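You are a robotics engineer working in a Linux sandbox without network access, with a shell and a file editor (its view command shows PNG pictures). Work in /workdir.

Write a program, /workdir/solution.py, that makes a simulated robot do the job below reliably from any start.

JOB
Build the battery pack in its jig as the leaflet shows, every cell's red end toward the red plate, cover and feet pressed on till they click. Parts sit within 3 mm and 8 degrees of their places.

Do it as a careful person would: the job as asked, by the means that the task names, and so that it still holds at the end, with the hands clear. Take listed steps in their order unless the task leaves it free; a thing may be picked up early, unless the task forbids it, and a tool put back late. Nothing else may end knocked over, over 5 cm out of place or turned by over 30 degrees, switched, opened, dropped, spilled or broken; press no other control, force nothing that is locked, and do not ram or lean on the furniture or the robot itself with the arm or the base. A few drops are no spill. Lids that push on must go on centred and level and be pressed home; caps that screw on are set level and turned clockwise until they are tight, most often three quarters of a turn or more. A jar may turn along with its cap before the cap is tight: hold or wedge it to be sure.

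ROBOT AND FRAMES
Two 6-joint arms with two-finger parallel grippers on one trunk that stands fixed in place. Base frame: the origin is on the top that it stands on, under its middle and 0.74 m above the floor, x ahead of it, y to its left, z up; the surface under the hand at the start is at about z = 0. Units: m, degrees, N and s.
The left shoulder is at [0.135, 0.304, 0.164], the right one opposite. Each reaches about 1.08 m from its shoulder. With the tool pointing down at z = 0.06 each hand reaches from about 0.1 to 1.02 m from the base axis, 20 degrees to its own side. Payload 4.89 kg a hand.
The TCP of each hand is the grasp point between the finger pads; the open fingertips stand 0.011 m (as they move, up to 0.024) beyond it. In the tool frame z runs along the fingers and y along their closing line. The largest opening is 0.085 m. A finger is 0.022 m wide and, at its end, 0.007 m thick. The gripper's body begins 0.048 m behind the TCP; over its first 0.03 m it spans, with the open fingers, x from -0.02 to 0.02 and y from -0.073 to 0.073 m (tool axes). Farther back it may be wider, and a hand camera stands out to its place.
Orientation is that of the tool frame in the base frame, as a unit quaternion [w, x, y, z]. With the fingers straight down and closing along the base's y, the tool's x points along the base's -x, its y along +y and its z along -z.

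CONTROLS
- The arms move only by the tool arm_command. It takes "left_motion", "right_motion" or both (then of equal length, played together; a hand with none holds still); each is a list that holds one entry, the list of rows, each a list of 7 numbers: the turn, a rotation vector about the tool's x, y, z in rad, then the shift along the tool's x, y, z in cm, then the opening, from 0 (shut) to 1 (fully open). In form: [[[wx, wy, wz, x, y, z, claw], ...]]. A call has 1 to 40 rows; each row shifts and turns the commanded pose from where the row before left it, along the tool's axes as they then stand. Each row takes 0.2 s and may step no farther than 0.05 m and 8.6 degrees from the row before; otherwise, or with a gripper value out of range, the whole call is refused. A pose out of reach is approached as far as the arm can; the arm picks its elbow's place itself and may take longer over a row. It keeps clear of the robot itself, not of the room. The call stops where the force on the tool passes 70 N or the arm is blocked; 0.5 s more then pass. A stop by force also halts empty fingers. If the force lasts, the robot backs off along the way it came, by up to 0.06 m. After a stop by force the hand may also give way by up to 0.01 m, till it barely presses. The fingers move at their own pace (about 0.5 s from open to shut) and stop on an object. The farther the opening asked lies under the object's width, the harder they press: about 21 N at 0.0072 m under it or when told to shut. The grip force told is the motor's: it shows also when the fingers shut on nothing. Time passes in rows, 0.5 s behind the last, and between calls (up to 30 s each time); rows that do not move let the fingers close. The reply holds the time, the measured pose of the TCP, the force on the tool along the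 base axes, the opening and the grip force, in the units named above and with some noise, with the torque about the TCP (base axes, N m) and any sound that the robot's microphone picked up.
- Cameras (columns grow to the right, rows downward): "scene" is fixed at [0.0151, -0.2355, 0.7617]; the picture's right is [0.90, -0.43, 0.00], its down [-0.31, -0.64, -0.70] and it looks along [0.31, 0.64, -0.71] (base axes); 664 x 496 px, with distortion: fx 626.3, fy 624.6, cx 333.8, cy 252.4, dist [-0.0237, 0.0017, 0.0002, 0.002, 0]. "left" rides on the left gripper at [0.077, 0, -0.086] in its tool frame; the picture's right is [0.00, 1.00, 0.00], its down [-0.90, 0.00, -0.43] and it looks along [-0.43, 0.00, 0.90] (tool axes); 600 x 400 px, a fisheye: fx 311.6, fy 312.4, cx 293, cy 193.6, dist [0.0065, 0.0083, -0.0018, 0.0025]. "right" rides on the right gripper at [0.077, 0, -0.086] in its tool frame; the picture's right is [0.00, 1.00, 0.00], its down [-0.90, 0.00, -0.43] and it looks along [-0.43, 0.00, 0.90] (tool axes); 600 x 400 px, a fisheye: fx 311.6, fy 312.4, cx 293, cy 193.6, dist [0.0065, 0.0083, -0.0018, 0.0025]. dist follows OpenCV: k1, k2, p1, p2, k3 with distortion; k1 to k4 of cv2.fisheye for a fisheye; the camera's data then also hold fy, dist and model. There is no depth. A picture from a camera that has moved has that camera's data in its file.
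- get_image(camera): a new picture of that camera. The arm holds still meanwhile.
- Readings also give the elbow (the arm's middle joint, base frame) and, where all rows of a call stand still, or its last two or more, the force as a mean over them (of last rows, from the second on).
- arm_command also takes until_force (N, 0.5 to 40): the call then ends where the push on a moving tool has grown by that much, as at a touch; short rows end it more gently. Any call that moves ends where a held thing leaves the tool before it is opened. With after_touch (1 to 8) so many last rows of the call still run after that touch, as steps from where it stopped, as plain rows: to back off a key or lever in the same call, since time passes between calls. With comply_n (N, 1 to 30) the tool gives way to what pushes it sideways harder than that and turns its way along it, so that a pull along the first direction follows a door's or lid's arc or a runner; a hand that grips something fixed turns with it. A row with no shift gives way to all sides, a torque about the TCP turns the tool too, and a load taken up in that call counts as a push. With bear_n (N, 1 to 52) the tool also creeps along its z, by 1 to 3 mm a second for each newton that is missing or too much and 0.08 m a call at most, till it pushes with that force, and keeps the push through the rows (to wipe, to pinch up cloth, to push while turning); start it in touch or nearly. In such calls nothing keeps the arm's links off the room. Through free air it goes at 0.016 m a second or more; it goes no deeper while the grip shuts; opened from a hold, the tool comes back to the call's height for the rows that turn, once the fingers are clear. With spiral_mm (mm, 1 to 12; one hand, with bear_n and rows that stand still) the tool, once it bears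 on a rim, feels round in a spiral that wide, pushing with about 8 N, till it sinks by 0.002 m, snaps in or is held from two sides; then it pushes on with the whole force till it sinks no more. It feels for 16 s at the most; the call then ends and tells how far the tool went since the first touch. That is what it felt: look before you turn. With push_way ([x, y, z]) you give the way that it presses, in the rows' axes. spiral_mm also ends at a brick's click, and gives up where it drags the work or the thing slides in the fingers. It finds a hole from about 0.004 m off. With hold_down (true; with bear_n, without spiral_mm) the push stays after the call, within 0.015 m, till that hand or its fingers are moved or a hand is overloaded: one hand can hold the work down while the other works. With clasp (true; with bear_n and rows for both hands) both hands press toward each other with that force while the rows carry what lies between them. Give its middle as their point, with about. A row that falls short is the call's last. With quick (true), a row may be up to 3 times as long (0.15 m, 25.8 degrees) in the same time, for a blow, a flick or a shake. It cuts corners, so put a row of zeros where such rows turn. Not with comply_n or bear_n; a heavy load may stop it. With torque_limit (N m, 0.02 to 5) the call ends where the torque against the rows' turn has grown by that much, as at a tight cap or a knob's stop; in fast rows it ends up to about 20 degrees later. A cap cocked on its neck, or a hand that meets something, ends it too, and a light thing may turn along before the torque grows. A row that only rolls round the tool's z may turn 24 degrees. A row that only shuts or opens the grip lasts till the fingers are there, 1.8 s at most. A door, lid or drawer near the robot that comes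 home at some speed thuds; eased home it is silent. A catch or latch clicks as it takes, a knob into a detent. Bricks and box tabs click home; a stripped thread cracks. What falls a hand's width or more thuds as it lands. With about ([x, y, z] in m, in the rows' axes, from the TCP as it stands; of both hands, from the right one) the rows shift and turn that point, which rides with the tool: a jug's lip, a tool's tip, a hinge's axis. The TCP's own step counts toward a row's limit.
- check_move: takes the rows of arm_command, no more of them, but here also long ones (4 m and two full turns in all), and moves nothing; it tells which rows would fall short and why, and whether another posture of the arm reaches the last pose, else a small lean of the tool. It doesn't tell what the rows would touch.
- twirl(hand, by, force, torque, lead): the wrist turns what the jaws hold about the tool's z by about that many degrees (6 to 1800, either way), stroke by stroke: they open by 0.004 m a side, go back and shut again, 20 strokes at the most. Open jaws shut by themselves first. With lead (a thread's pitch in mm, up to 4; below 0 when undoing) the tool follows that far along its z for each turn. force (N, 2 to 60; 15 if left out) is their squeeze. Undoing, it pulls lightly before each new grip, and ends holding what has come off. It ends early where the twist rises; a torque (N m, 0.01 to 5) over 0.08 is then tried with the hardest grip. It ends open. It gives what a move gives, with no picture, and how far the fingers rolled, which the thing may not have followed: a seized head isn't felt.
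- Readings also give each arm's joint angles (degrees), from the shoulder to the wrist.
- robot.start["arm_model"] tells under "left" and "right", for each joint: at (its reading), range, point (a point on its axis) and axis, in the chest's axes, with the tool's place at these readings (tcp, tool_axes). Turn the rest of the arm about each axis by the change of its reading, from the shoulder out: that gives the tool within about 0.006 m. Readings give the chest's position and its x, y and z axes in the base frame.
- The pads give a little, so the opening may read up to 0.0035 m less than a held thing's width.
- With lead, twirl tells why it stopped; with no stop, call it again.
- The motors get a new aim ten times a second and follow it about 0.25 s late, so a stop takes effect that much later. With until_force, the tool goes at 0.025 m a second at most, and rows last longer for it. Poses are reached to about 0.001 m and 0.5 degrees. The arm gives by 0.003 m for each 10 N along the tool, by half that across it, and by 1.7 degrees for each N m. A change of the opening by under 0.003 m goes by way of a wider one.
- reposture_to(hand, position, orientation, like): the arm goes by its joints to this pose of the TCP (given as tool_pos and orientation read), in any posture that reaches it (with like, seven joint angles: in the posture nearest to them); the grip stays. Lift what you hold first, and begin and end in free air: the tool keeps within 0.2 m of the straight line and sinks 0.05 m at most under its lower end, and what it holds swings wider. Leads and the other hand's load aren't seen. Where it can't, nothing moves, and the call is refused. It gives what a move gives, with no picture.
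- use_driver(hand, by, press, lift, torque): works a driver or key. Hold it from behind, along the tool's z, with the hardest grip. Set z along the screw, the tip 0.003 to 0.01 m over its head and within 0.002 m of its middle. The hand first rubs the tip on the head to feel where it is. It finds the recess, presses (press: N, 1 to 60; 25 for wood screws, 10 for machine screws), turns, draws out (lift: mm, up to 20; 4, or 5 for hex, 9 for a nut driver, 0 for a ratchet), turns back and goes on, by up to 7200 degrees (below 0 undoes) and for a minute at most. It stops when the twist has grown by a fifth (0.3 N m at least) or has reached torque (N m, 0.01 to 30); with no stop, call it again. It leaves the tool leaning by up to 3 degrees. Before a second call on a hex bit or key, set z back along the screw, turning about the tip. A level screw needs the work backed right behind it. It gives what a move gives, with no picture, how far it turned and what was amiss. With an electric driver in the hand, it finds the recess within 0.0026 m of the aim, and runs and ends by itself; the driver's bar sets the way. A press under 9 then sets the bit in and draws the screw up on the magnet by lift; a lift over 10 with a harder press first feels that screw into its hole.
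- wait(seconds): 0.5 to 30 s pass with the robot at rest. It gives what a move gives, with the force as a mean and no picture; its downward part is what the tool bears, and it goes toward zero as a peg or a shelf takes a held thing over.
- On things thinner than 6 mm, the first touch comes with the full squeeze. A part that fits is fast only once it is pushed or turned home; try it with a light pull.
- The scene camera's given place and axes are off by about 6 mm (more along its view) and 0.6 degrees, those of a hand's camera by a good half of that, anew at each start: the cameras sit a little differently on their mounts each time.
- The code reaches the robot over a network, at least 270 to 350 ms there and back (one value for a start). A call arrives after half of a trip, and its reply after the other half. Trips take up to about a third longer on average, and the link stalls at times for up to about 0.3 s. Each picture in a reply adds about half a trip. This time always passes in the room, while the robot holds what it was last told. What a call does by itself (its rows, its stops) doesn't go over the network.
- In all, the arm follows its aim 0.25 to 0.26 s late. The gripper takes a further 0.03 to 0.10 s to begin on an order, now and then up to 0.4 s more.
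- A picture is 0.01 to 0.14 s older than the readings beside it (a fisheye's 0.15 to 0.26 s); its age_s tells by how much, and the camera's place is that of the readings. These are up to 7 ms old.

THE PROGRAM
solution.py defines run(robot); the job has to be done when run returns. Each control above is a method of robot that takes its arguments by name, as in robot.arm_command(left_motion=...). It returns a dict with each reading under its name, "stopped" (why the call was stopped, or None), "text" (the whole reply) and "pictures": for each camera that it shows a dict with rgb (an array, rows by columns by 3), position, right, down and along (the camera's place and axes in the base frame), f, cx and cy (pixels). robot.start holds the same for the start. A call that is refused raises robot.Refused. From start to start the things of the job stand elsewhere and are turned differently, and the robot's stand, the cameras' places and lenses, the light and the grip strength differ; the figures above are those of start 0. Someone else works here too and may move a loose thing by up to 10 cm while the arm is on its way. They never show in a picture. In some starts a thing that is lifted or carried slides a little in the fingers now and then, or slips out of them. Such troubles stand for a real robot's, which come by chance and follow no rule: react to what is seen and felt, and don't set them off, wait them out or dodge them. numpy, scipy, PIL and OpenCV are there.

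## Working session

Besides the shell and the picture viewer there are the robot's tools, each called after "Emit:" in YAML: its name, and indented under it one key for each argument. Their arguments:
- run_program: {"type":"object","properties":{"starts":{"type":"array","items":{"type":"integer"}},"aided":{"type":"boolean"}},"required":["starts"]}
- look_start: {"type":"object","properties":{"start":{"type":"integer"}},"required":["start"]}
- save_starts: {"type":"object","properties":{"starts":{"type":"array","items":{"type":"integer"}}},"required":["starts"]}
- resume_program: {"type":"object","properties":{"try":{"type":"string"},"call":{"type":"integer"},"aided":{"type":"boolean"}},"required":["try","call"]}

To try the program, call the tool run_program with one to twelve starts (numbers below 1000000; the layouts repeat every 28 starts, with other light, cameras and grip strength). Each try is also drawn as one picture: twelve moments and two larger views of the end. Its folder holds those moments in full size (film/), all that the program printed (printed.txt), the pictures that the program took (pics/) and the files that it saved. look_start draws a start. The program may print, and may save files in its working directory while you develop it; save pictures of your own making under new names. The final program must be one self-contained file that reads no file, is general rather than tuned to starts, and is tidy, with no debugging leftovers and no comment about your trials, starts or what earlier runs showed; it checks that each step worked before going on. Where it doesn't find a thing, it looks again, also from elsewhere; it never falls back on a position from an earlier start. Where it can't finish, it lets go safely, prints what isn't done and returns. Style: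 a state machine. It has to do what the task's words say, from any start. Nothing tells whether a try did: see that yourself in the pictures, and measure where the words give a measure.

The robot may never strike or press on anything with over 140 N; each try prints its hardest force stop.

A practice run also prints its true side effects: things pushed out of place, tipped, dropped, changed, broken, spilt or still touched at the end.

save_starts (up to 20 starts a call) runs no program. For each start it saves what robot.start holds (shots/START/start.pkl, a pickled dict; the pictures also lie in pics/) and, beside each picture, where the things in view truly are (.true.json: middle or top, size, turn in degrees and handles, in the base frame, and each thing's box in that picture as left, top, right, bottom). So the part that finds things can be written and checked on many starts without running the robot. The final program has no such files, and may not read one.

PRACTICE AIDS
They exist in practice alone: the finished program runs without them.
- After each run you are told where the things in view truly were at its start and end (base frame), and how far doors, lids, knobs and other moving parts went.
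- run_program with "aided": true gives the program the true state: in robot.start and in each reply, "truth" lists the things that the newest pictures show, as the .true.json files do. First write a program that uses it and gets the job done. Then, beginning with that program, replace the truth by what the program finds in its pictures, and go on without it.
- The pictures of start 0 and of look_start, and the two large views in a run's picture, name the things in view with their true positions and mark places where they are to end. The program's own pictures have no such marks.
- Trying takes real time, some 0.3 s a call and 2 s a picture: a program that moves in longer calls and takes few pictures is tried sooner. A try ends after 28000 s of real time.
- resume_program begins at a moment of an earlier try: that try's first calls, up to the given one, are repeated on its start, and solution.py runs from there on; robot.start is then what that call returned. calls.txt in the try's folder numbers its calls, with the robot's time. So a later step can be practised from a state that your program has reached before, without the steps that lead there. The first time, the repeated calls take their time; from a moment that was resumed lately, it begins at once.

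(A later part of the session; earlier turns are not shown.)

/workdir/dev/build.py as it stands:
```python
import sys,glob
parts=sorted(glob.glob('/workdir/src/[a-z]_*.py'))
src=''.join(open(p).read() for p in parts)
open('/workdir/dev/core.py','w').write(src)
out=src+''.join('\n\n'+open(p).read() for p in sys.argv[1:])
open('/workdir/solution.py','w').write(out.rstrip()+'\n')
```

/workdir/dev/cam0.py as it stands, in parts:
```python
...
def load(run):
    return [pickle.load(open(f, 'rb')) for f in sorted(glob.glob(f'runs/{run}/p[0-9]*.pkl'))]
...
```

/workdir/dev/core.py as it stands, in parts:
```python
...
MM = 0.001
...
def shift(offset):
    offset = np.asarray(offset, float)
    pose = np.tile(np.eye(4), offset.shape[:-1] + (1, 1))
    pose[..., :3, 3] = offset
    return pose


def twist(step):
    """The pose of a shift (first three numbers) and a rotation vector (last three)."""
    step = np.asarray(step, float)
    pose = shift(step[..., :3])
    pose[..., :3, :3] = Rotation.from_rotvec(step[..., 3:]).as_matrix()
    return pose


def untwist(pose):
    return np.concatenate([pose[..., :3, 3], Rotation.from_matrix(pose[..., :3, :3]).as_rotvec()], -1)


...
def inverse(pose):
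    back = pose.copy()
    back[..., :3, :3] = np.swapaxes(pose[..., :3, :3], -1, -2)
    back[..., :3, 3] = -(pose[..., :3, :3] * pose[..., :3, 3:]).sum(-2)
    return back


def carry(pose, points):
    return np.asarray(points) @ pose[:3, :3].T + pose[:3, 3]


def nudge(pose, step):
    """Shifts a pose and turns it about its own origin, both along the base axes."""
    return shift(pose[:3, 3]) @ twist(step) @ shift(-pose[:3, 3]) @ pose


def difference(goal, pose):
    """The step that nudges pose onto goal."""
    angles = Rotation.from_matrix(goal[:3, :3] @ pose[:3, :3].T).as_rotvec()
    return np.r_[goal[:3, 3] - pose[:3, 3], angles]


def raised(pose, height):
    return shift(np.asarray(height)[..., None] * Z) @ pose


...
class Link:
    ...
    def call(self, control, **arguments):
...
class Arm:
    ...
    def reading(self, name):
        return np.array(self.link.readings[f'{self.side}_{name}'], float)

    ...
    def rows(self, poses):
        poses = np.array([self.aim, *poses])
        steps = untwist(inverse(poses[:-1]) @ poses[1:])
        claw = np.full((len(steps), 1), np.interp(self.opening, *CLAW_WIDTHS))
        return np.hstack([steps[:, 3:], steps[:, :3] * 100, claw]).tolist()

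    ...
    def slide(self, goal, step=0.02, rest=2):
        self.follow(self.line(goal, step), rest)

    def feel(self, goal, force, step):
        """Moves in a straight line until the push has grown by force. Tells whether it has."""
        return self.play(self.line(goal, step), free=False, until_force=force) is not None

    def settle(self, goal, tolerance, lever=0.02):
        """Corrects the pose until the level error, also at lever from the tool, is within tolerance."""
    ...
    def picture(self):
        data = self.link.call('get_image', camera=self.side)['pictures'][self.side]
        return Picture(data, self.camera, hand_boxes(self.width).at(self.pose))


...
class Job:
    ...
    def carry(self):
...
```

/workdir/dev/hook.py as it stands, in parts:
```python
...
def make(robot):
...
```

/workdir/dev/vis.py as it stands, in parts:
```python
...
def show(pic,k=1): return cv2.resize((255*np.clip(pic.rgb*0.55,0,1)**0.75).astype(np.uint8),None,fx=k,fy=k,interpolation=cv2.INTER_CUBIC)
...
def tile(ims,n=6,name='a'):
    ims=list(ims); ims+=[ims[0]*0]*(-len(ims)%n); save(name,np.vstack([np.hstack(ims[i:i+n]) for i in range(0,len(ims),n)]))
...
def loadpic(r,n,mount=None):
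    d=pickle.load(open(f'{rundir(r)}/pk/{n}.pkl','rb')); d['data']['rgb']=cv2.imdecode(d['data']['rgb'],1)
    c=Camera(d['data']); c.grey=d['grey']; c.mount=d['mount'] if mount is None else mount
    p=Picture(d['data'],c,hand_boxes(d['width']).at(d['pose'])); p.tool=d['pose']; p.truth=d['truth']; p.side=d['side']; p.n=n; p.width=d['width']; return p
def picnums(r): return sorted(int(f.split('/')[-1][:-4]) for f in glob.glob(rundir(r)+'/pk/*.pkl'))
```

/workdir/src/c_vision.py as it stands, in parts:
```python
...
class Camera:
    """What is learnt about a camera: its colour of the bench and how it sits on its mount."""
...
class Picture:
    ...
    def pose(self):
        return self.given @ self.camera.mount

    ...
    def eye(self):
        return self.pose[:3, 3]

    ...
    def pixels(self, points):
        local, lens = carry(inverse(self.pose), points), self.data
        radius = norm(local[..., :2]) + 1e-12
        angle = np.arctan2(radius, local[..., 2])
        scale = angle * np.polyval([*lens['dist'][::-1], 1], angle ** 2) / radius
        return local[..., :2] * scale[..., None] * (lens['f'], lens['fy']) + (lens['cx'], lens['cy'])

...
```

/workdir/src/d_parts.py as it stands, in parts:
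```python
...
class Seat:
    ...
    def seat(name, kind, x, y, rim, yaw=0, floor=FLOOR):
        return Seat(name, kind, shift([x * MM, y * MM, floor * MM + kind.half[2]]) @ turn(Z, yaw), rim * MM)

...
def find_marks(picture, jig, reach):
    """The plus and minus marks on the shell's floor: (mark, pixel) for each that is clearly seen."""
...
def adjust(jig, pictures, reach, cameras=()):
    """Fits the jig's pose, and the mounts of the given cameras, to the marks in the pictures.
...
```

```bash
cd /workdir; head -22 runs/009_start1/printed.txt | cut -c1-220; sed -n '/APPROACH yellow/,/APPROACH blue/p' runs/009_start1/log.txt | cut -c1-230; python3 - <<'E'
import pickle,numpy as np,glob
f=sorted(glob.glob('/workdir/runs/009_start1/snap/*PLAN*'),key=lambda f:int(f.split('/')[-1].split('_')[0]))[0]
d=pickle.load(open(f,'rb')); print(f)
for k,T in d['parts']: print(k,(T[:3,3]*1000).round(1),round(np.degrees(np.arctan2(T[1,0],T[0,0])),1))
E
cat > dev/v3.py <<'E'
from vis import *
r=sys.argv[1]; a,b=map(int,sys.argv[2:4]); ims=[]
for n in picnums(r):
    if a<=n<=b:
        p=loadpic(r,n); im=show(p)[60:360,143:443].copy(); cv2.putText(im,str(n),(2,14),0,0.5,(255,255,0)); ims.append(im)
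tile(ims,int(sys.argv[4]) if sys.argv[4:] else 6)
E
python3 dev/v3.py 9 55 300
```

```text
calibrated left 5 58 0.13509178442905068 [-0.0015 -0.0034  0.0017 -0.0004  0.0029 -0.0014] [ 0.2403  0.2199  0.      0.      0.     -0.0027]
calibrated right 5 54 0.08089307653594346 [ 0.0027 -0.0035 -0.0013 -0.0018  0.0083 -0.0001] [ 0.2406  0.2207  0.      0.      0.     -0.0007]
joint 109 0.3305750916784902 [ 0.2404  0.2203  0.      0.      0.     -0.0033] [-0.0013 -0.0028  0.0017  0.0023  0.0018  0.0005] [ 0.0037 -0.0039 -0.0013 -0.0043  0.0033  0.0001]
cell [0.78 0.78 0.76 0.76 0.74 0.72 0.62 0.61 0.59 0.58 0.57 0.57]
cover [0. 0.]
red plate [0.83 0.81]
yellow plate [0.]
blue plate [0.86]
board [0.73 0.54 0.02 0.02]
fuse [0.59 0.59 0.19 0.13 0.13 0.08 0.  ]
black plate [0.11 0.05 0.04 0.03 0.03 0.   0.  ]
solution.py:762: RuntimeWarning: invalid value encountered in sqrt
  yield cloud.mean(0), np.degrees(np.arctan2(axes[1, 1], axes[0, 1])), *np.sqrt(12 * spreads[::-1])
foot [0.87 0.78 0.25 0.24 0.06]
cover [0. 0.]
yellow plate [0.76]
black plate [0.64 0.24 0.23 0.22 0.11 0.03 0.03]
cover [0.75 0.38]
black plate hover [-0.8  0.5  0.   0.   0.   2.3] 1.0 0.82
width 0.0054
in hand [-2.8 -0.1 -0.7  0.1 15.4 -1.1] 0.26 0.3 jig [-0.37  0.36  0.    0.    0.    1.65]
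above [ 0.09  0.16 -0.2  -4.01 -3.99 -1.09]
== 95 APPROACH yellow plate
96 arm_command {'right_motion': 13} t 232.6 pos [0.3738, 0.4001, 0.0792] F [-0.5, -0.2, -0.2] [0.19, 0.42, -0.12] T [0.01, 0.02, 0.03] w 0.0167 0.1 None []
97 get_image {'camera': 'right'} 
== 97 GRASP yellow plate
98 arm_command {'right_motion': 4} t 234.8 pos [0.372, 0.4017, 0.0536] F [0.5, 0.0, 0.2] None T [-0.01, -0.03, -0.02] w 0.0167 0.0 None []
99 arm_command {'right_motion': 4, 'until_force': 6} t 236.6 pos [0.3733, 0.4025, 0.0394] F [-0.4, -0.2, -1.8] None T [0.0, 0.03, 0.01] w 0.0167 0.0 None []
100 arm_command {'right_motion': 2} t 237.8 pos [0.3736, 0.403, 0.0396] F [-0.3, -0.3, -0.7] None T [0.0, -0.04, 0.05] w 0.0167 0.0 None []
101 arm_command {'right_motion': 2} t 239.1 pos [0.374, 0.4014, 0.0386] F [0.7, -0.1, -0.1] None T [-0.02, 0.01, -0.01] w 0.0167 0.0 None []
102 arm_command {'right_motion': 2} t 240.3 pos [0.373, 0.4019, 0.0374] F [0.2, -1.3, -0.3] None T [-0.02, -0.03, -0.01] w 0.0167 0.0 None []
103 arm_command {'right_motion': 2} t 241.7 pos [0.373, 0.4019, 0.0374] F [-0.3, -0.3, 0.9] None T [0.02, 0.0, 0.01] w 0.0167 0.0 None []
104 arm_command {'right_motion': 3} t 243.3 pos [0.373, 0.4019, 0.0375] F [0.0, -0.6, 0.2] [-0.32, -0.13, 0.15] T [0.01, -0.01, -0.01] w 0.0053 28.5 None []
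105 arm_command {'right_motion': 3} t 244.8 pos [0.3732, 0.4023, 0.0499] F [-0.3, -0.4, 0.0] None T [-0.01, 0.0, 0.0] w 0.0053 28.4 None []
106 arm_command {'right_motion': 3} t 246.3 pos [0.3734, 0.4007, 0.079] F [0.1, -0.1, 0.1] None T [0.02, -0.01, 0.02] w 0.0053 29.4 None []
== 106 CARRY yellow plate
107 arm_command {'right_motion': 12} t 249.6 pos [0.2319, 0.1867, 0.076] F [0.1, -0.1, 0.1] [-0.17, -0.29, 0.07] T [-0.01, -0.01, 0.01] w 0.0053 28.0 None []
108 get_image {'camera': 'right'} 
== 108 INSERT yellow plate
109 arm_command {'right_motion': 5} t 252.0 pos [0.2321, 0.1842, 0.0548] F [0.6, 0.2, -0.1] [-0.08, 0.08, -0.24] T [0.04, -0.02, -0.01] w 0.0053 28.9 None []
110 arm_command {'right_motion': 2} t 253.3 pos [0.2338, 0.1835, 0.056] F [0.4, -0.5, -0.6] None T [-0.01, -0.01, -0.02] w 0.0053 28.9 None []
111 arm_command {'right_motion': 2} t 254.6 pos [0.2352, 0.1838, 0.0556] F [-0.5, -0.6, 0.4] None T [-0.02, -0.02, -0.01] w 0.0053 29.1 None []
112 arm_command {'right_motion': 2} t 255.8 pos [0.2347, 0.1843, 0.0556] F [0.3, 0.8, 0.2] None T [-0.01, 0.01, 0.02] w 0.0053 28.7 None []
113 arm_command {'right_motion': 2} t 257.1 pos [0.2347, 0.1841, 0.0558] F [0.5, 0.7, -0.3] None T [0.04, 0.0, -0.01] w 0.0053 28.3 None []
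114 arm_command {'right_motion': 2} t 258.4 pos [0.2352, 0.185, 0.0565] F [0.3, 0.2, -1.0] None T [-0.04, 0.0, 0.01] w 0.0053 28.2 None []
115 arm_command {'right_motion': 2} t 259.6 pos [0.2346, 0.1841, 0.0568] F [-0.5, -0.2, 0.7] None T [-0.02, 0.02, -0.01] w 0.0053 29.0 None []
116 arm_command {'right_motion': 2} t 260.9 pos [0.2346, 0.1841, 0.0567] F [-0.7, 0.0, 0.0] None T [-0.03, 0.0, 0.05] w 0.0053 28.5 None []
117 arm_command {'right_motion': 9, 'until_force': 5} t 263.0 pos [0.2351, 0.1841, 0.0476] F [1.0, 0.2, 1.4] None T [0.0, -0.04, 0.03] w 0.0053 28.7 stopped in row 7 (right hand): the force on the tool changed by as much as was as
118 arm_command {'right_motion': 3} t 264.5 pos [0.2351, 0.1841, 0.0475] F [0.3, 0.3, -0.1] [0.12, 0.18, 0.04] T [-0.01, -0.01, -0.01] w 0.0097 0.1 None []
119 arm_command {'right_motion': 7} t 266.8 pos [0.2337, 0.185, 0.0829] F [-1.0, 0.2, 0.7] [-0.26, -0.29, -0.24] T [0.02, 0.02, 0.0] w 0.0097 0.1 None []
120 get_image {'camera': 'right'} 
== 120 PLAN blue plate
== 120 APPROACH blue plate
/workdir/runs/009_start1/snap/46_PLAN.pkl
0 [337.3 218.2  13.2] 95.7
0 [342.6 179.7  13.2] -84.3
0 [333.6 257.3  13.2] 95.8
0 [351.1 102.9  13.2] -84.2
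0 [354.2  64.   13.2] 95.8
0 [345.5 141.1  13.2] 95.7
2 [299.7 427.5  13.2] 162.4
4 [261.3 439.6  13.2] 162.9
5 [402.8 166.7  12.3] 5.8
6 [403.1 198.   12.7] -174.0
8 [385.7 314.6   4.7] -91.1
8 [482.8 476.5   4.7] 172.6
3 [375.6 403.7  13.2] 162.8
7 [337.7 415.3  13.2] 163.0
1 [472.7 220.5   6.5] -0.0
```

View /workdir/view/a.png

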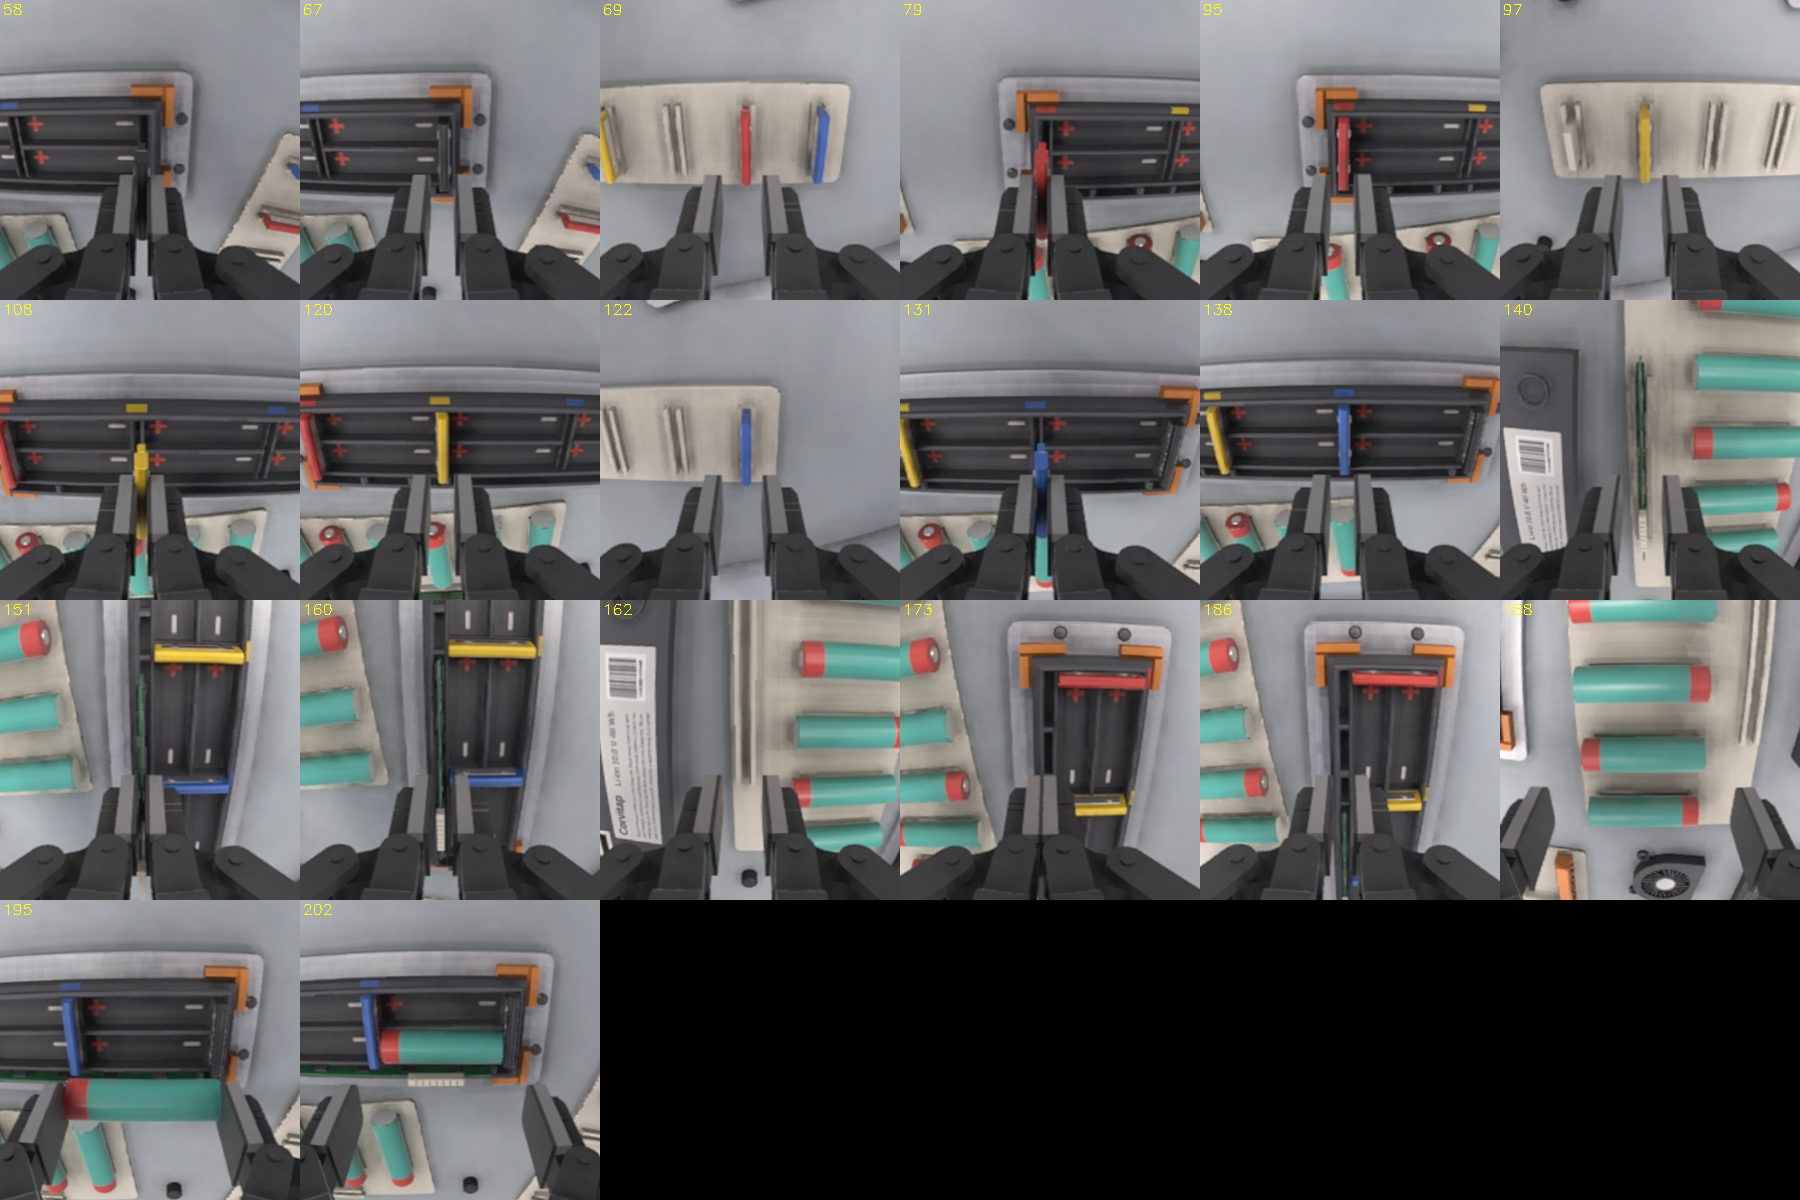

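```bash
cd /workdir; cat > dev/v4.py <<'E'
from vis import *
r=sys.argv[1]; J0=shift([0.24,0.22,0]); P=[loadpic(r,n) for n in picnums(r)]
def solve(pics,free_z,verbose=False):
    cam=Camera(pics[0].data); cam.grey=pics[0].camera.grey; cam.mount=P[-1].camera.mount if pics[0].side==P[-1].side else np.eye(4)
    for p in pics: p.camera=cam
    J,*_=adjust(J0,pics[:5],0.008,[cam]); J,*_=adjust(J,pics[:5],0.003,[cam])
    S=[(p,*map(np.array,zip(*m))) for p in pics if (m:=find_marks(p,J,0.003))]
    def res(g,split=False):
        cam.mount=twist(g[:6]*1e-3); T=nudge(J0,np.r_[g[6],g[7],g[9]*free_z,0,0,g[8]]*1e-3)
        e=[(p.pixels(carry(T,m))-u) for p,m,u in S]
        return e if split else np.concatenate([x.ravel() for x in e]+[g*0.02])
    o=least_squares(res,np.zeros(10),loss='soft_l1',f_scale=0.3); cov=np.linalg.inv(o.jac.T@o.jac)*0.15**2
    print(pics[0].side,len(S),'mount',o.x[:6].round(2),'jig',o.x[6:].round(2),'sd',np.sqrt(np.diag(cov)).round(2),'med',np.median(abs(o.fun[:-10])).round(3))
    if verbose:
        for (p,m,u),e in zip(S,res(o.x,True)): print('  ',p.n,len(m),e.mean(0).round(2),e.std(0).round(2),p.eye.round(3),p.pose[:3,2].round(2))
for side in('left','right'):
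    pics=[p for p in P if p.side==side]
    solve(pics[:5],0); solve(pics[:5],1,len(pics)<8)
    if len(pics)>5: solve(pics,0); solve(pics,1,True)
E
python3 dev/v4.py 9
```

```text
left 5 mount [-1.46 -3.43  1.7  -0.48  2.9  -1.39] jig [ 0.26 -0.05 -2.67  0.  ] sd [0.11 0.16 0.06 0.73 0.6  0.59 0.02 0.02 0.61 7.5 ] med 0.139
left 5 mount [-1.55 -3.44  0.96 -1.    3.74 -1.9 ] jig [ 0.25 -0.04 -2.1   0.63] sd [0.11 0.15 0.11 0.68 0.57 0.54 0.01 0.02 0.56 0.08] med 0.098
   3 11 [ 0.3  -0.23] [0.53 0.35] [0.228 0.31  0.179] [ 0.21 -0.11 -0.97]
   5 12 [-0.19  0.  ] [0.08 0.14] [0.274 0.242 0.217] [-0.05 -0.23 -0.97]
   7 12 [ 0.24 -0.02] [0.13 0.05] [0.22  0.141 0.177] [-0.01 -0.   -1.  ]
   9 11 [-0.14  0.07] [0.11 0.07] [0.209 0.245 0.169] [ 0.16  0.17 -0.97]
   11 12 [-0.    0.06] [0.07 0.13] [0.343 0.187 0.18 ] [-0.46  0.03 -0.89]
right 5 mount [ 2.69 -3.45 -1.3  -1.79  8.24 -0.07] jig [ 0.56  0.71 -0.65  0.  ] sd [0.1  0.1  0.04 0.54 0.51 0.26 0.01 0.02 0.3  7.5 ] med 0.083
right 5 mount [ 2.69 -3.46 -1.27 -1.77  8.27 -0.08] jig [ 0.56  0.7  -0.64 -0.03] sd [0.1  0.1  0.1  0.55 0.52 0.26 0.02 0.02 0.3  0.1 ] med 0.081
right 28 mount [ 2.87 -3.07 -1.27 -0.03  7.75 -0.83] jig [ 0.62  0.64 -0.27  0.  ] sd [0.04 0.06 0.03 0.3  0.18 0.11 0.01 0.01 0.18 7.5 ] med 0.223
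right 28 mount [ 2.8  -3.29 -0.73 -0.32  7.94 -1.06] jig [ 0.69  0.6  -0.1  -0.57] sd [0.04 0.06 0.07 0.29 0.18 0.11 0.01 0.01 0.18 0.07] med 0.216
   14 12 [0.2  0.01] [0.66 0.11] [0.222 0.303 0.177] [ 0.24  0.01 -0.97]
   16 10 [-0.03  0.24] [0.06 0.07] [0.267 0.244 0.218] [ 0.07 -0.23 -0.97]
   18 10 [-0.4  -0.03] [0.08 0.19] [0.233 0.124 0.178] [ 0.06  0.23 -0.97]
   20 11 [ 0.04 -0.45] [0.12 0.12] [0.235 0.249 0.169] [-0.2   0.11 -0.97]
   22 11 [-0.11 -0.18] [0.09 0.11] [0.223 0.243 0.179] [ 0.09 -0.45 -0.89]
   26 1 [-0.03 -0.12] [0. 0.] [0.151 0.403 0.247] [-0.15  0.36 -0.92]
   30 2 [ 0.17 -0.1 ] [0.14 0.09] [ 0.056 -0.002  0.268] [ 0.23  0.06 -0.97]
   32 2 [-0.14  0.04] [0.04 0.1 ] [0.453 0.428 0.266] [ 0.01 -0.01 -1.  ]
   40 3 [ 0.5  -0.18] [0.11 0.13] [ 0.074 -0.004  0.264] [ 0.05  0.23 -0.97]
   42 1 [ 0.31 -0.15] [0. 0.] [0.17  0.466 0.268] [ 0.01  0.   -1.  ]
   44 11 [0.1  0.21] [0.2  0.12] [0.47  0.226 0.268] [-0.05 -0.22 -0.97]
   46 2 [-0.03 -0.18] [0.08 0.02] [0.393 0.454 0.263] [ 0.31  0.05 -0.95]
   58 12 [0.41 0.41] [1.1  0.12] [0.159 0.332 0.162] [ 0.43  0.01 -0.9 ]
   67 10 [-0.14 -0.23] [0.96 0.16] [0.157 0.334 0.163] [ 0.43  0.   -0.9 ]
   79 11 [-0.87  0.09] [0.37 0.06] [0.155 0.113 0.163] [ 0.43  0.01 -0.9 ]
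   95 11 [-0.16 -0.04] [0.35 0.12] [0.156 0.114 0.165] [ 0.43  0.01 -0.9 ]
   108 10 [0.37 0.07] [0.15 0.16] [0.145 0.191 0.152] [ 0.51  0.   -0.86]
   120 12 [0.25 0.18] [0.1  0.12] [0.147 0.188 0.16 ] [ 0.51  0.01 -0.86]
   131 9 [ 0.14 -0.42] [0.2  0.17] [0.147 0.263 0.154] [ 0.51  0.01 -0.86]
   138 10 [ 0.36 -0.16] [0.11 0.15] [0.149 0.259 0.163] [ 0.51  0.01 -0.86]
   151 4 [0.19 0.94] [0.09 0.14] [0.259 0.158 0.16 ] [ 0.    0.43 -0.9 ]
   160 4 [0.42 0.7 ] [0.09 0.04] [0.257 0.159 0.165] [-0.    0.44 -0.9 ]
   162 1 [-0.53 -0.03] [0. 0.] [0.407 0.118 0.16 ] [-0.05  0.42 -0.9 ]
   173 1 [0.4  0.39] [0. 0.] [0.262 0.072 0.16 ] [-0.    0.43 -0.9 ]
   186 1 [0.35 0.29] [0. 0.] [0.259 0.072 0.165] [-0.    0.43 -0.9 ]
   188 6 [-0.26  0.37] [0.15 0.11] [0.346 0.185 0.156] [ 0.05 -0.43 -0.9 ]
   195 8 [-0.21 -0.4 ] [0.08 0.04] [0.169 0.296 0.158] [ 0.44 -0.   -0.9 ]
   202 6 [-0.01 -0.22] [0.05 0.09] [0.169 0.298 0.166] [ 0.43  0.   -0.9 ]
```

```bash
cd /workdir; cat > dev/v5.py <<'E'
from vis import *
import matplotlib; matplotlib.use('Agg'); import matplotlib.pyplot as plt
r=sys.argv[1]; J0=shift([0.24,0.22,0]); P=[loadpic(r,n) for n in picnums(r)]
fig,ax=plt.subplots(2,2,figsize=(14,9))
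for si,side in enumerate(('left','right')):
    pics=[p for p in P if p.side==side]; cam=Camera(pics[0].data); cam.grey=pics[0].camera.grey
    for p in pics: p.camera=cam
    J,*_=adjust(J0,pics[:5],0.008,[cam]); J,*_=adjust(J,pics[:5],0.003,[cam])
    S=[(p,*map(np.array,zip(*m))) for p in pics if len(m:=find_marks(p,J,0.003))>3]
    D0=dict(pics[0].data); print({k:v for k,v in D0.items() if k!='rgb'})
    for lens in (0,1):
        def res(g,split=False):
            cam.mount=twist(g[:6]*1e-3); T=nudge(J0,np.r_[g[6],g[7],g[9],0,0,g[8]]*1e-3)
            for p in pics:
                p.data['f']=D0['f']+lens*g[10]; p.data['fy']=D0['fy']+lens*g[11]; p.data['cx']=D0['cx']+lens*g[12]; p.data['cy']=D0['cy']+lens*g[13]; p.data['dist']=np.array(D0['dist'])+lens*np.r_[g[14],g[15],0,0]*1e-3
            e=[(p.pixels(carry(T,m))-u) for p,m,u in S]
            return e if split else np.concatenate([x.ravel() for x in e]+[g*0.02])
        o=least_squares(res,np.zeros(16),loss='soft_l1',f_scale=0.3); print(side,o.x.round(2),np.median(abs(o.fun[:-16])).round(3))
        for (p,m,u),e in zip(S,res(o.x,True)): ax[si,lens].quiver(u[:,0],u[:,1],e[:,0],e[:,1],angles='xy',scale_units='xy',scale=1/30,width=0.002,color=plt.cm.hsv(np.random.rand()))
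        ax[si,lens].set_xlim(0,600); ax[si,lens].set_ylim(400,0)
plt.tight_layout(); plt.savefig('/workdir/view/a.png',dpi=80)
E
python3 dev/v5.py 9
```

```text
Traceback (most recent call last):
  File "/workdir/dev/v5.py", line 2, in <module>
    import matplotlib; matplotlib.use('Agg'); import matplotlib.pyplot as plt
    ^^^^^^^^^^^^^^^^^
ModuleNotFoundError: No module named 'matplotlib'
```

View /workdir/view/a.png

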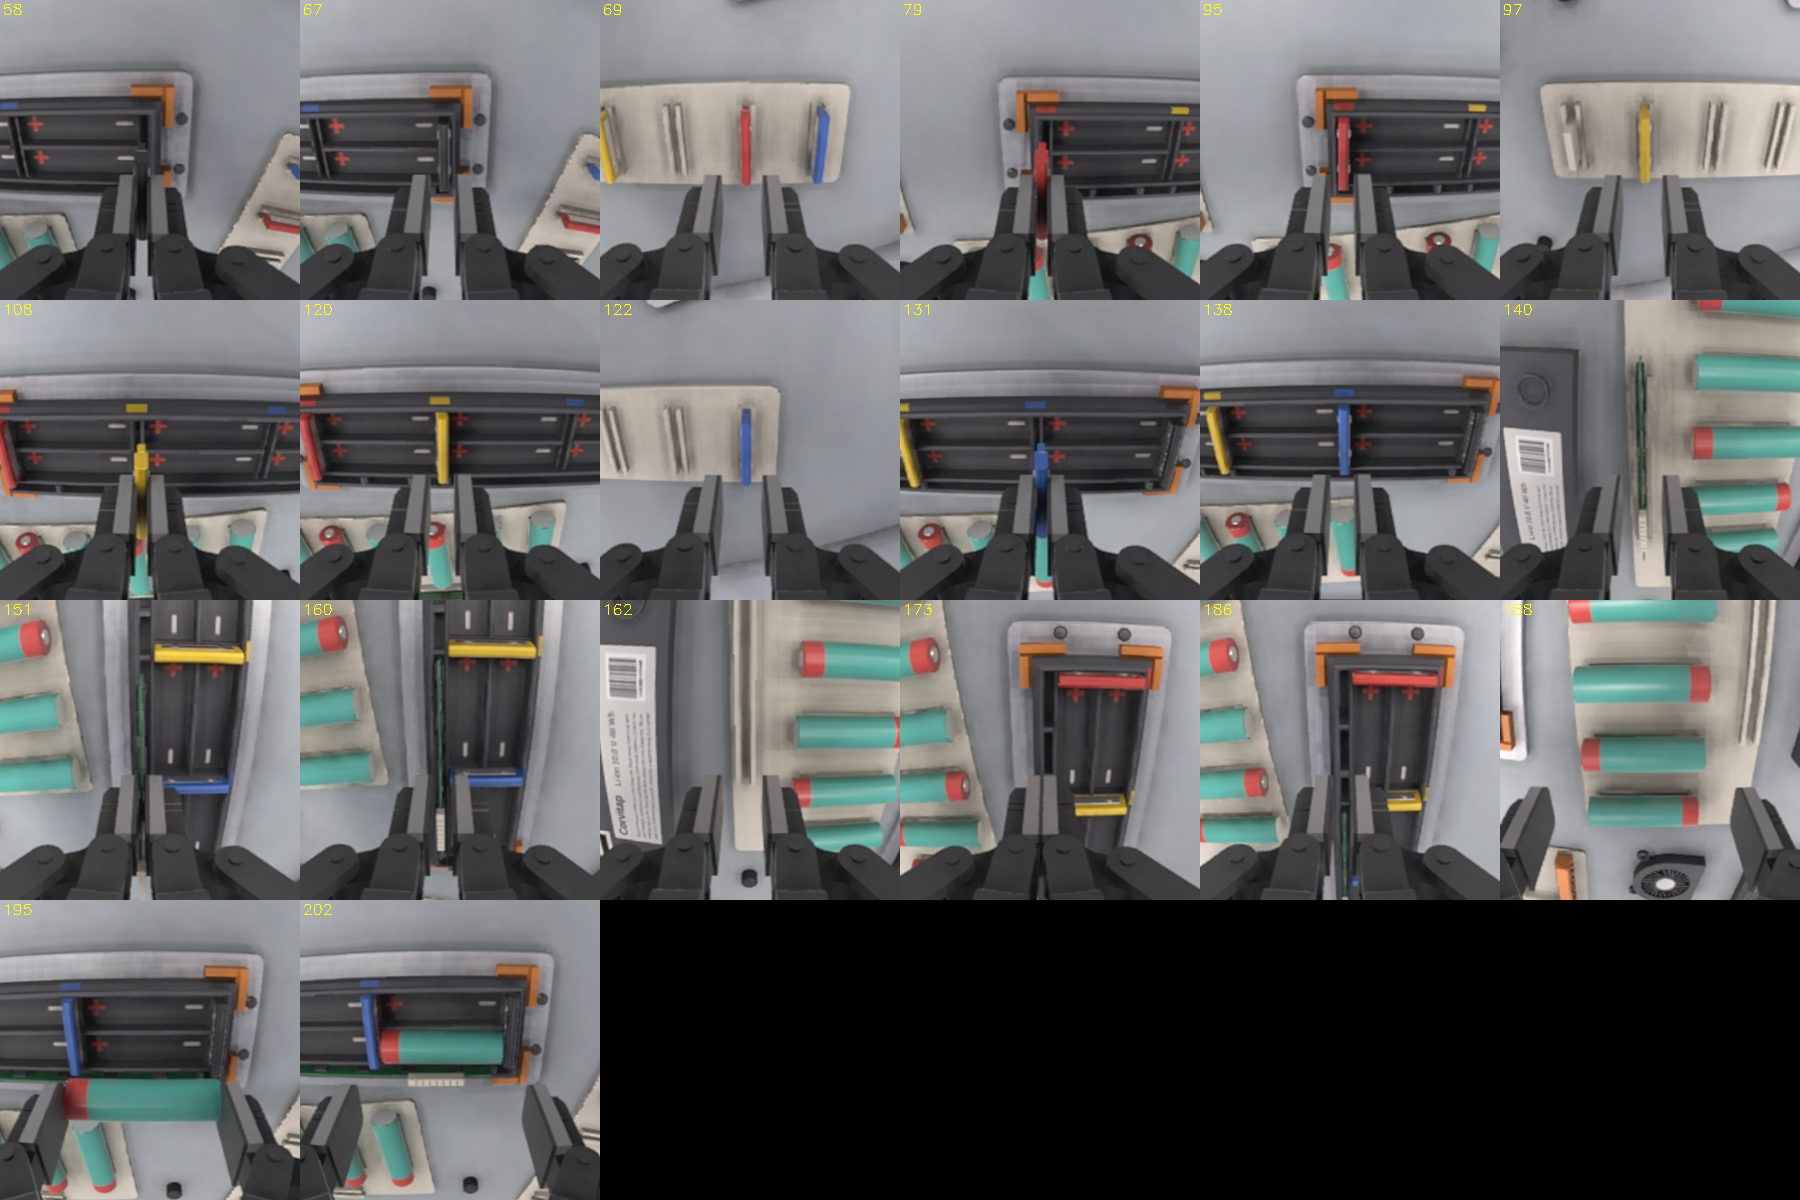

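```bash
cd /workdir; cat > dev/v5.py <<'E'
from vis import *
r=sys.argv[1]; J0=shift([0.24,0.22,0]); P=[loadpic(r,n) for n in picnums(r)]
for si,side in enumerate(('left','right')):
    pics=[p for p in P if p.side==side]; cam=Camera(pics[0].data); cam.grey=pics[0].camera.grey
    for p in pics: p.camera=cam
    J,*_=adjust(J0,pics[:5],0.008,[cam]); J,*_=adjust(J,pics[:5],0.003,[cam])
    S=[(p,*map(np.array,zip(*m))) for p in pics if len(m:=find_marks(p,J,0.003))>3]
    D0=dict(pics[0].data); print({k:v for k,v in D0.items() if k in('f','fy','cx','cy','dist','age_s')},[p.data['age_s'] for p in pics[:8]])
    for lens in (0,1):
        def res(g,split=False):
            cam.mount=twist(g[:6]*1e-3); T=nudge(J0,np.r_[g[6],g[7],g[9],0,0,g[8]]*1e-3)
            for p in pics:
                p.data['f']=D0['f']+lens*g[10]; p.data['fy']=D0['fy']+lens*g[11]; p.data['cx']=D0['cx']+lens*g[12]; p.data['cy']=D0['cy']+lens*g[13]; p.data['dist']=np.array(D0['dist'])+lens*np.r_[g[14],g[15],0,0]*1e-3
            e=[(p.pixels(carry(T,m))-u) for p,m,u in S]
            return e if split else np.concatenate([x.ravel() for x in e]+[g*0.02])
        o=least_squares(res,np.zeros(16),loss='soft_l1',f_scale=0.3); print(side,o.x.round(2),np.median(abs(o.fun[:-16])).round(3))
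        if not lens:
          for (p,m,u),e in zip(S,res(o.x,True)):
            if p.n in(3,14,58,79): print(p.n,[(int(a[0]),int(a[1]),round(b[1]*1e3),c.round(1).tolist()) for a,b,c in zip(u,m,e)][:6])
E
python3 dev/v5.py 9
```

```text
{'f': 311.6, 'cx': 293.0, 'cy': 193.6, 'fy': 312.4, 'dist': array([ 0.0065,  0.0083, -0.0018,  0.0025]), 'age_s': 0.203} [0.203, 0.23, 0.227, 0.208, 0.225]
left [-1.55 -3.44  0.96 -1.    3.74 -1.9   0.25 -0.04 -2.1   0.63  0.    0.    0.    0.    0.    0.  ] 0.098
3 [(243, 188, 47, [0.2, -0.1]), (322, 143, 98, [0.1, -0.0]), (149, 244, -25, [0.1, -0.0]), (212, 207, 25, [0.1, 0.0]), (125, 259, -47, [1.5, -0.9]), (223, 155, 47, [0.2, -0.2])]
left [-1.43 -3.3   1.63 -1.51 11.68 -1.97  0.26 -0.03 -2.15  0.5  -0.73 -1.4   2.67  0.42  6.15 -8.51] 0.076
{'f': 311.6, 'cx': 293.0, 'cy': 193.6, 'fy': 312.4, 'dist': array([ 0.0065,  0.0083, -0.0018,  0.0025]), 'age_s': 0.169} [0.169, 0.196, 0.177, 0.191, 0.168, 0.174, 0.185, 0.193]
right [ 2.81 -3.43 -0.84 -1.2   7.84 -0.96  0.67  0.61 -0.22 -0.47  0.    0.    0.    0.    0.    0.  ] 0.206
14 [(227, 166, 47, [-0.0, 0.1]), (318, 166, 98, [-0.3, 0.2]), (114, 169, -25, [0.1, 0.0]), (190, 167, 25, [-0.2, 0.1]), (35, 172, -98, [0.1, -0.1]), (85, 170, -47, [1.7, 0.0])]
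58 [(183, 216, 47, [-0.1, 0.5]), (268, 217, 98, [-0.3, 0.6]), (86, 214, -25, [0.0, 0.4]), (150, 216, 25, [0.3, 0.5]), (18, 212, -98, [0.1, 0.3]), (59, 213, -47, [2.9, 0.6])]
79 [(514, 216, 47, [-1.5, 0.1]), (558, 214, 98, [-0.2, 0.0]), (424, 219, -25, [-0.9, 0.1]), (489, 217, 25, [-0.7, 0.2]), (391, 220, -47, [-0.8, 0.1]), (522, 188, 47, [-1.4, 0.1])]
right [ 3.03 -3.54 -1.59 -1.47 14.13 -0.83  0.68  0.6  -0.28 -0.53  1.23  1.08  2.32 -0.08  1.95 -4.48] 0.198
```

```bash
cd /workdir; cat > dev/x.py <<'E'
RESUME='/workdir/runs/009_start1/snap/108_INSERT.pkl'
def run(robot):
    job,state=make(robot); t=job.transfer; arm=t.arm; seat=job.seat; kind=seat.kind
    J=shift([0.2406,0.2207,0]); place=J@inverse(job.bench.jig)@t.target@t.grip
    print('grip',untwist(t.grip).round(4))
    for dx,dy in [(0,0),(0,-2.5),(0,-1.8),(0,-1.2),(0,-0.6),(0,0.6),(0,1.2),(0,1.8),(0,2.5),(-3,0),(-2,0),(-1,0),(1,0),(2,0),(3,0)]:
        p=shift([dx*MM,dy*MM,0])@place
        arm.slide(raised(p,0.015),step=0.005); arm.settle(raised(p,0.015),0.4*MM); a=difference(arm.pose,place)
        s=arm.feel(raised(p,-0.003),5,0.001); b=difference(arm.pose,place)
        f=job.link.call('wait',seconds=0.5)
        print(dx,dy,'from',(a[:2]*1000).round(1),s,(b[:3]*1000).round(1),f['right_contact_force'],f.get('right_mean force'))
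        arm.slide(raised(arm.aim,0.015-b[2]),step=0.005,rest=0)
E
python3 dev/build.py dev/hook.py dev/x.py
```

```text
(no output)
```

Emit:
resume_program:
  try: "runs/009_start1"
  call: 108
  aided: true

```text
start 1: the program ran to its end; ended at 412 s after 104 calls; force stops 0; side effects: bp yellow plate is still touched; picture: runs/010_start1/film.png
truly, at the start (base frame, m): black contact plate middle [0.337, 0.416, 0.013], turned -17.0 degrees; blue contact plate middle [0.261, 0.439, 0.013], turned -17.0 degrees; yellow contact plate middle [0.375, 0.404, 0.013], turned -17.0 degrees; red contact plate middle [0.299, 0.427, 0.013], turned -17.0 degrees; green protection board middle [0.403, 0.167, 0.016], turned -84.0 degrees; white thermal fuse middle [0.413, 0.392, 0.013], turned -107.0 degrees; teal lithium cell middle [0.334, 0.257, 0.013], turned 6.0 degrees; teal lithium cell middle [0.338, 0.219, 0.013], turned 6.0 degrees; teal lithium cell middle [0.342, 0.18, 0.013], turned -174.0 degrees; teal lithium cell middle [0.346, 0.141, 0.013], turned 6.0 degrees; teal lithium cell middle [0.351, 0.102, 0.013], turned -174.0 degrees; teal lithium cell middle [0.355, 0.063, 0.013], turned 6.0 degrees; pack cover middle [0.472, 0.22, 0.009], turned -90.0 degrees; pack foot middle [0.385, 0.314, 0.006], turned -93.0 degrees; pack foot middle [0.482, 0.477, 0.006], turned -78.0 degrees; contact rack middle [0.337, 0.416, 0.005], turned -107.0 degrees
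truly, at the end (base frame, m): black contact plate middle [0.237, 0.33, 0.018], turned -90.0 degrees; blue contact plate middle [0.259, 0.44, 0.013], turned -17.0 degrees; yellow contact plate middle [0.239, 0.186, 0.033], turned -90.0 degrees; red contact plate middle [0.237, 0.111, 0.018], turned -91.0 degrees; green protection board middle [0.403, 0.167, 0.016], turned -84.0 degrees; white thermal fuse middle [0.412, 0.393, 0.013], turned -107.0 degrees; teal lithium cell middle [0.334, 0.257, 0.013], turned 6.0 degrees; teal lithium cell middle [0.338, 0.219, 0.013], turned 6.0 degrees; teal lithium cell middle [0.342, 0.18, 0.013], turned -174.0 degrees; teal lithium cell middle [0.346, 0.141, 0.013], turned 6.0 degrees; teal lithium cell middle [0.351, 0.102, 0.013], turned -174.0 degrees; teal lithium cell middle [0.355, 0.063, 0.013], turned 6.0 degrees; pack cover middle [0.472, 0.22, 0.009], turned -90.0 degrees; pack foot middle [0.385, 0.314, 0.006], turned -93.0 degrees; pack foot middle [0.482, 0.477, 0.006], turned -78.0 degrees; lower pack shell middle [0.24, 0.22, 0.014], turned -90.0 degrees
grip [ 0.0004  0.0025  0.0242  2.1742  2.1821 -0.0955]
0 0 from [-0.1 -0.2] True [-1.5 -0.4  0.9] [0.3, -0.5, 0.2] [0.08, -0.07, 0.26]
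0 -2.5 from [-0.1 -2.7] True [-0.4 -1.7  9.6] [0.2, 0.1, 0.8] [0.1, 0.1, -0.33]
0 -1.8 from [-0.5 -2. ] True [ 0.3 -1.3 10.1] [-2.8, -0.1, 1.2] [-1.3, 0.15, 0.57]
0 -1.2 from [ 0.1 -1.5] True [-0.2 -1.2  0.8] [-0.4, -0.7, 0.9] [0.13, -0.23, 0.36]
0 -0.6 from [-0.1 -1. ] True [ 0.3 -0.9  9.8] [-0.6, 0.2, 0.5] [-0.36, -0.1, 0.07]
0 0.6 from [0.1 0.5] True [0.1 1.2 8.8] [-2.5, 0.8, 0.8] [-1.8, 0.33, -0.14]
0 1.2 from [0.  1.2] True [-0.3  1.   7.5] [1.5, 0.7, -0.6] [-0.1, -0.42, 0.49]
0 1.8 from [0.2 2. ] True [ 0.2  2.4 10. ] [-0.1, -0.6, 0.4] [0.11, 0.16, 0.32]
0 2.5 from [-0.4  2.3] True [-1.   1.5  8.9] [-0.5, -0.3, 0.2] [0.06, -0.35, -0.01]
-3 0 from [-2.9  0. ] True [-3.9  0.6 13.2] [0.3, 0.6, 0.6] [0.31, -0.29, 0.6]
-2 0 from [-1.8  0.4] True [-1.7 -0.1  0.7] [1.9, -2.8, 0.7] [0.4, -2.8, 1.1]
-1 0 from [-1.3 -0.1] True [-0.4 -0.2  6.3] [-0.3, -0.9, 0.2] [0.04, -0.28, 0.59]
1 0 from [0.9 0.3] True [ 0.5  0.  10.3] [-0.7, 0.1, 1.5] [-1.11, 0.39, 0.43]
2 0 from [2.3 0. ] True [ 2.1 -0.2 11.3] [-0.3, -0.1, 0.1] [0.03, -0.02, 0.65]
3 0 from [3.1 0.1] True [ 2.3  0.3 11.1] [-0.9, -3.6, 1.7] [-0.67, -2.49, 0.9]
```

```bash
cd /workdir; cat > dev/x.py <<'E'
RESUME='/workdir/runs/009_start1/snap/108_INSERT.pkl'
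def run(robot):
    job,state=make(robot); t=job.transfer; arm=t.arm; seat=job.seat; kind=seat.kind
    J=shift([0.2406,0.2207,0.0008]); place=J@inverse(job.bench.jig)@t.target@t.grip
    for mode,dx,dy in [(m,*d) for m in 'fs' for d in [(0,0),(0,-2.2),(0,-1.2),(0,1.2),(0,2.2),(-2,0),(2,0),(1,1)]]:
        p=shift([dx*MM,dy*MM,0])@place
        arm.slide(raised(p,0.014),step=0.005); arm.settle(raised(p,0.014),0.5*MM); a=difference(arm.pose,place)
        s=arm.feel(raised(p,-0.004),14 if mode=='f' else 4,0.001); b=difference(arm.pose,place); c=''
        if mode=='s' and b[2]>0.002:
            r=job.link.call('arm_command',right_motion=[arm.rows([arm.aim]*3)],bear_n=10,spiral_mm=3); arm.aim=arm.pose
            b2=difference(arm.pose,place); c=((b2*1000).round(1),r['stopped'],r['time']); b[2]=b2[2]
        print(mode,dx,dy,'from',(a[:2]*1000).round(1),s,(b[:3]*1000).round(1),arm.reading('contact_force'),c)
        arm.slide(raised(arm.aim,0.014-b[2]),step=0.005,rest=0)
    arm.picture()
E
python3 dev/build.py dev/hook.py dev/x.py
```

```text
(no output)
```

Emit:
resume_program:
  try: "runs/009_start1"
  call: 108

```text
start 1: the program ran to its end; ended at 438 s after 103 calls; force stops 0; side effects: bp yellow plate is still touched; picture: runs/011_start1/film.png
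truly, at the start (base frame, m): black contact plate middle [0.337, 0.416, 0.013], turned -17.0 degrees; blue contact plate middle [0.261, 0.439, 0.013], turned -17.0 degrees; yellow contact plate middle [0.375, 0.404, 0.013], turned -17.0 degrees; red contact plate middle [0.299, 0.427, 0.013], turned -17.0 degrees; green protection board middle [0.403, 0.167, 0.016], turned -84.0 degrees; white thermal fuse middle [0.413, 0.392, 0.013], turned -107.0 degrees; teal lithium cell middle [0.334, 0.257, 0.013], turned 6.0 degrees; teal lithium cell middle [0.338, 0.219, 0.013], turned 6.0 degrees; teal lithium cell middle [0.342, 0.18, 0.013], turned -174.0 degrees; teal lithium cell middle [0.346, 0.141, 0.013], turned 6.0 degrees; teal lithium cell middle [0.351, 0.102, 0.013], turned -174.0 degrees; teal lithium cell middle [0.355, 0.063, 0.013], turned 6.0 degrees; pack cover middle [0.472, 0.22, 0.009], turned -90.0 degrees; pack foot middle [0.385, 0.314, 0.006], turned -93.0 degrees; pack foot middle [0.482, 0.477, 0.006], turned -78.0 degrees; contact rack middle [0.337, 0.416, 0.005], turned -107.0 degrees
truly, at the end (base frame, m): black contact plate middle [0.236, 0.329, 0.019], turned -89.0 degrees; blue contact plate middle [0.259, 0.44, 0.013], turned -17.0 degrees; yellow contact plate middle [0.239, 0.184, 0.033], turned -90.0 degrees; red contact plate middle [0.24, 0.112, 0.024], turned -89.0 degrees; green protection board middle [0.403, 0.167, 0.016], turned -84.0 degrees; white thermal fuse middle [0.412, 0.393, 0.013], turned -107.0 degrees; teal lithium cell middle [0.334, 0.257, 0.013], turned 6.0 degrees; teal lithium cell middle [0.338, 0.219, 0.013], turned 6.0 degrees; teal lithium cell middle [0.342, 0.18, 0.013], turned -174.0 degrees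; teal lithium cell middle [0.346, 0.141, 0.013], turned 6.0 degrees; teal lithium cell middle [0.351, 0.102, 0.013], turned -174.0 degrees; teal lithium cell middle [0.355, 0.063, 0.013], turned 6.0 degrees; pack cover middle [0.472, 0.22, 0.009], turned -90.0 degrees; pack foot middle [0.385, 0.314, 0.006], turned -93.0 degrees; pack foot middle [0.482, 0.477, 0.006], turned -78.0 degrees; lower pack shell middle [0.242, 0.22, 0.017], turned -89.0 degrees
f 0 0 from [-0.3 -0.2] False [-1.6 -0.3 -0.2] [-1.3 -2.4  9.5] 
f 0 -2.2 from [ 0.1 -2.6] False [-0.2 -1.5 -0.2] [ 0.6 -0.8  6.9] 
f 0 -1.2 from [-0.1 -1.2] False [-0.2 -0.8  0. ] [-0.4 -1.9  7.1] 
f 0 1.2 from [-0.4  0.9] True [-1.4  0.3  5.6] [-0.9 -1.2  0.4] 
f 0 2.2 from [-0.6  2.5] True [-0.3  2.3  9.1] [ 0.1 -0.5  1.5] 
f -2 0 from [-2.   0.3] True [-1.8  0.4  5.8] [-0.6 -0.4 -0.1] 
f 2 0 from [2.6 0.3] True [ 2.   0.3 10.2] [0.  0.1 0.9] 
f 1 1 from [0.4 1.1] True [0.2 0.4 5.7] [-0.1  0.   1.8] 
s 0 0 from [-0.4  0.1] True [-0.2  0.   0. ] [-1.1  0.6  0.1] (array([ 0.2, -2.6,  0. , 29.7, 10.1, -2.3]), 'stopped in row 3 (right hand): it sank and bears again, or is held from two sides; the commanded pose is now the measured one', 350.2)
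s 0 -2.2 from [ 0.6 -2.6] True [-0.3 -2.2 -0.2] [-0.3 -0.2  0.6] (array([ 0.4, -1.9, -0.2, -4.4,  6. , -1.8]), 'stopped in row 3 (right hand): it sank and bears again, or is held from two sides; the commanded pose is now the measured one', 367.0)
s 0 -1.2 from [ 0.1 -1.1] True [ 0.3 -0.3 -0.1] [-0.9 -0.7  1.1] (array([ 0.3, -1.9, -0.1,  5.6,  6. ,  0.6]), 'stopped in row 3 (right hand): it sank and bears again, or is held from two sides; the commanded pose is now the measured one', 381.4)
s 0 1.2 from [0.3 1.1] True [ 0.3  0.8 -0.2] [ 0.  -0.3  1.5] (array([  0.2,  -0.8,  -0.2, -14.2,   4. ,  -6.2]), 'stopped in row 3 (right hand): it sank and bears again, or is held from two sides; the commanded pose is now the measured one', 393.5)
s 0 2.2 from [0.5 2.2] True [ 0.4  1.8 -0.2] [-0.9 -0.7  1.5] (array([ 0.3, -0.4, -0.2, -2.4,  6. , -1.7]), 'stopped in row 3 (right hand): it sank and bears again, or is held from two sides; the commanded pose is now the measured one', 405.9)
s -2 0 from [-1.8  0. ] True [-1.4 -0.3 -0.1] [ 0.6 -0.5 -0.1] 
s 2 0 from [1.6 0.3] True [ 1.6 -0.5  4.7] [ 0.3 -0.3  1.3] (array([  1.4,  -0.9,   4.7,   1.2, -14. ,   8.5]), 'stopped in row 3 (right hand): it sank and bears again, or is held from two sides; the commanded pose is now the measured one', 427.6)
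s 1 1 from [1.4 0.8] True [0.9 0.2 4.4] [-0.2  0.1  1.1] (array([  1.4,  -1.1,   4.4,   5.6, -12. ,   0.6]), 'stopped in row 3 (right hand): it sank and bears again, or is held from two sides; the commanded pose is now the measured one', 436.5)
```

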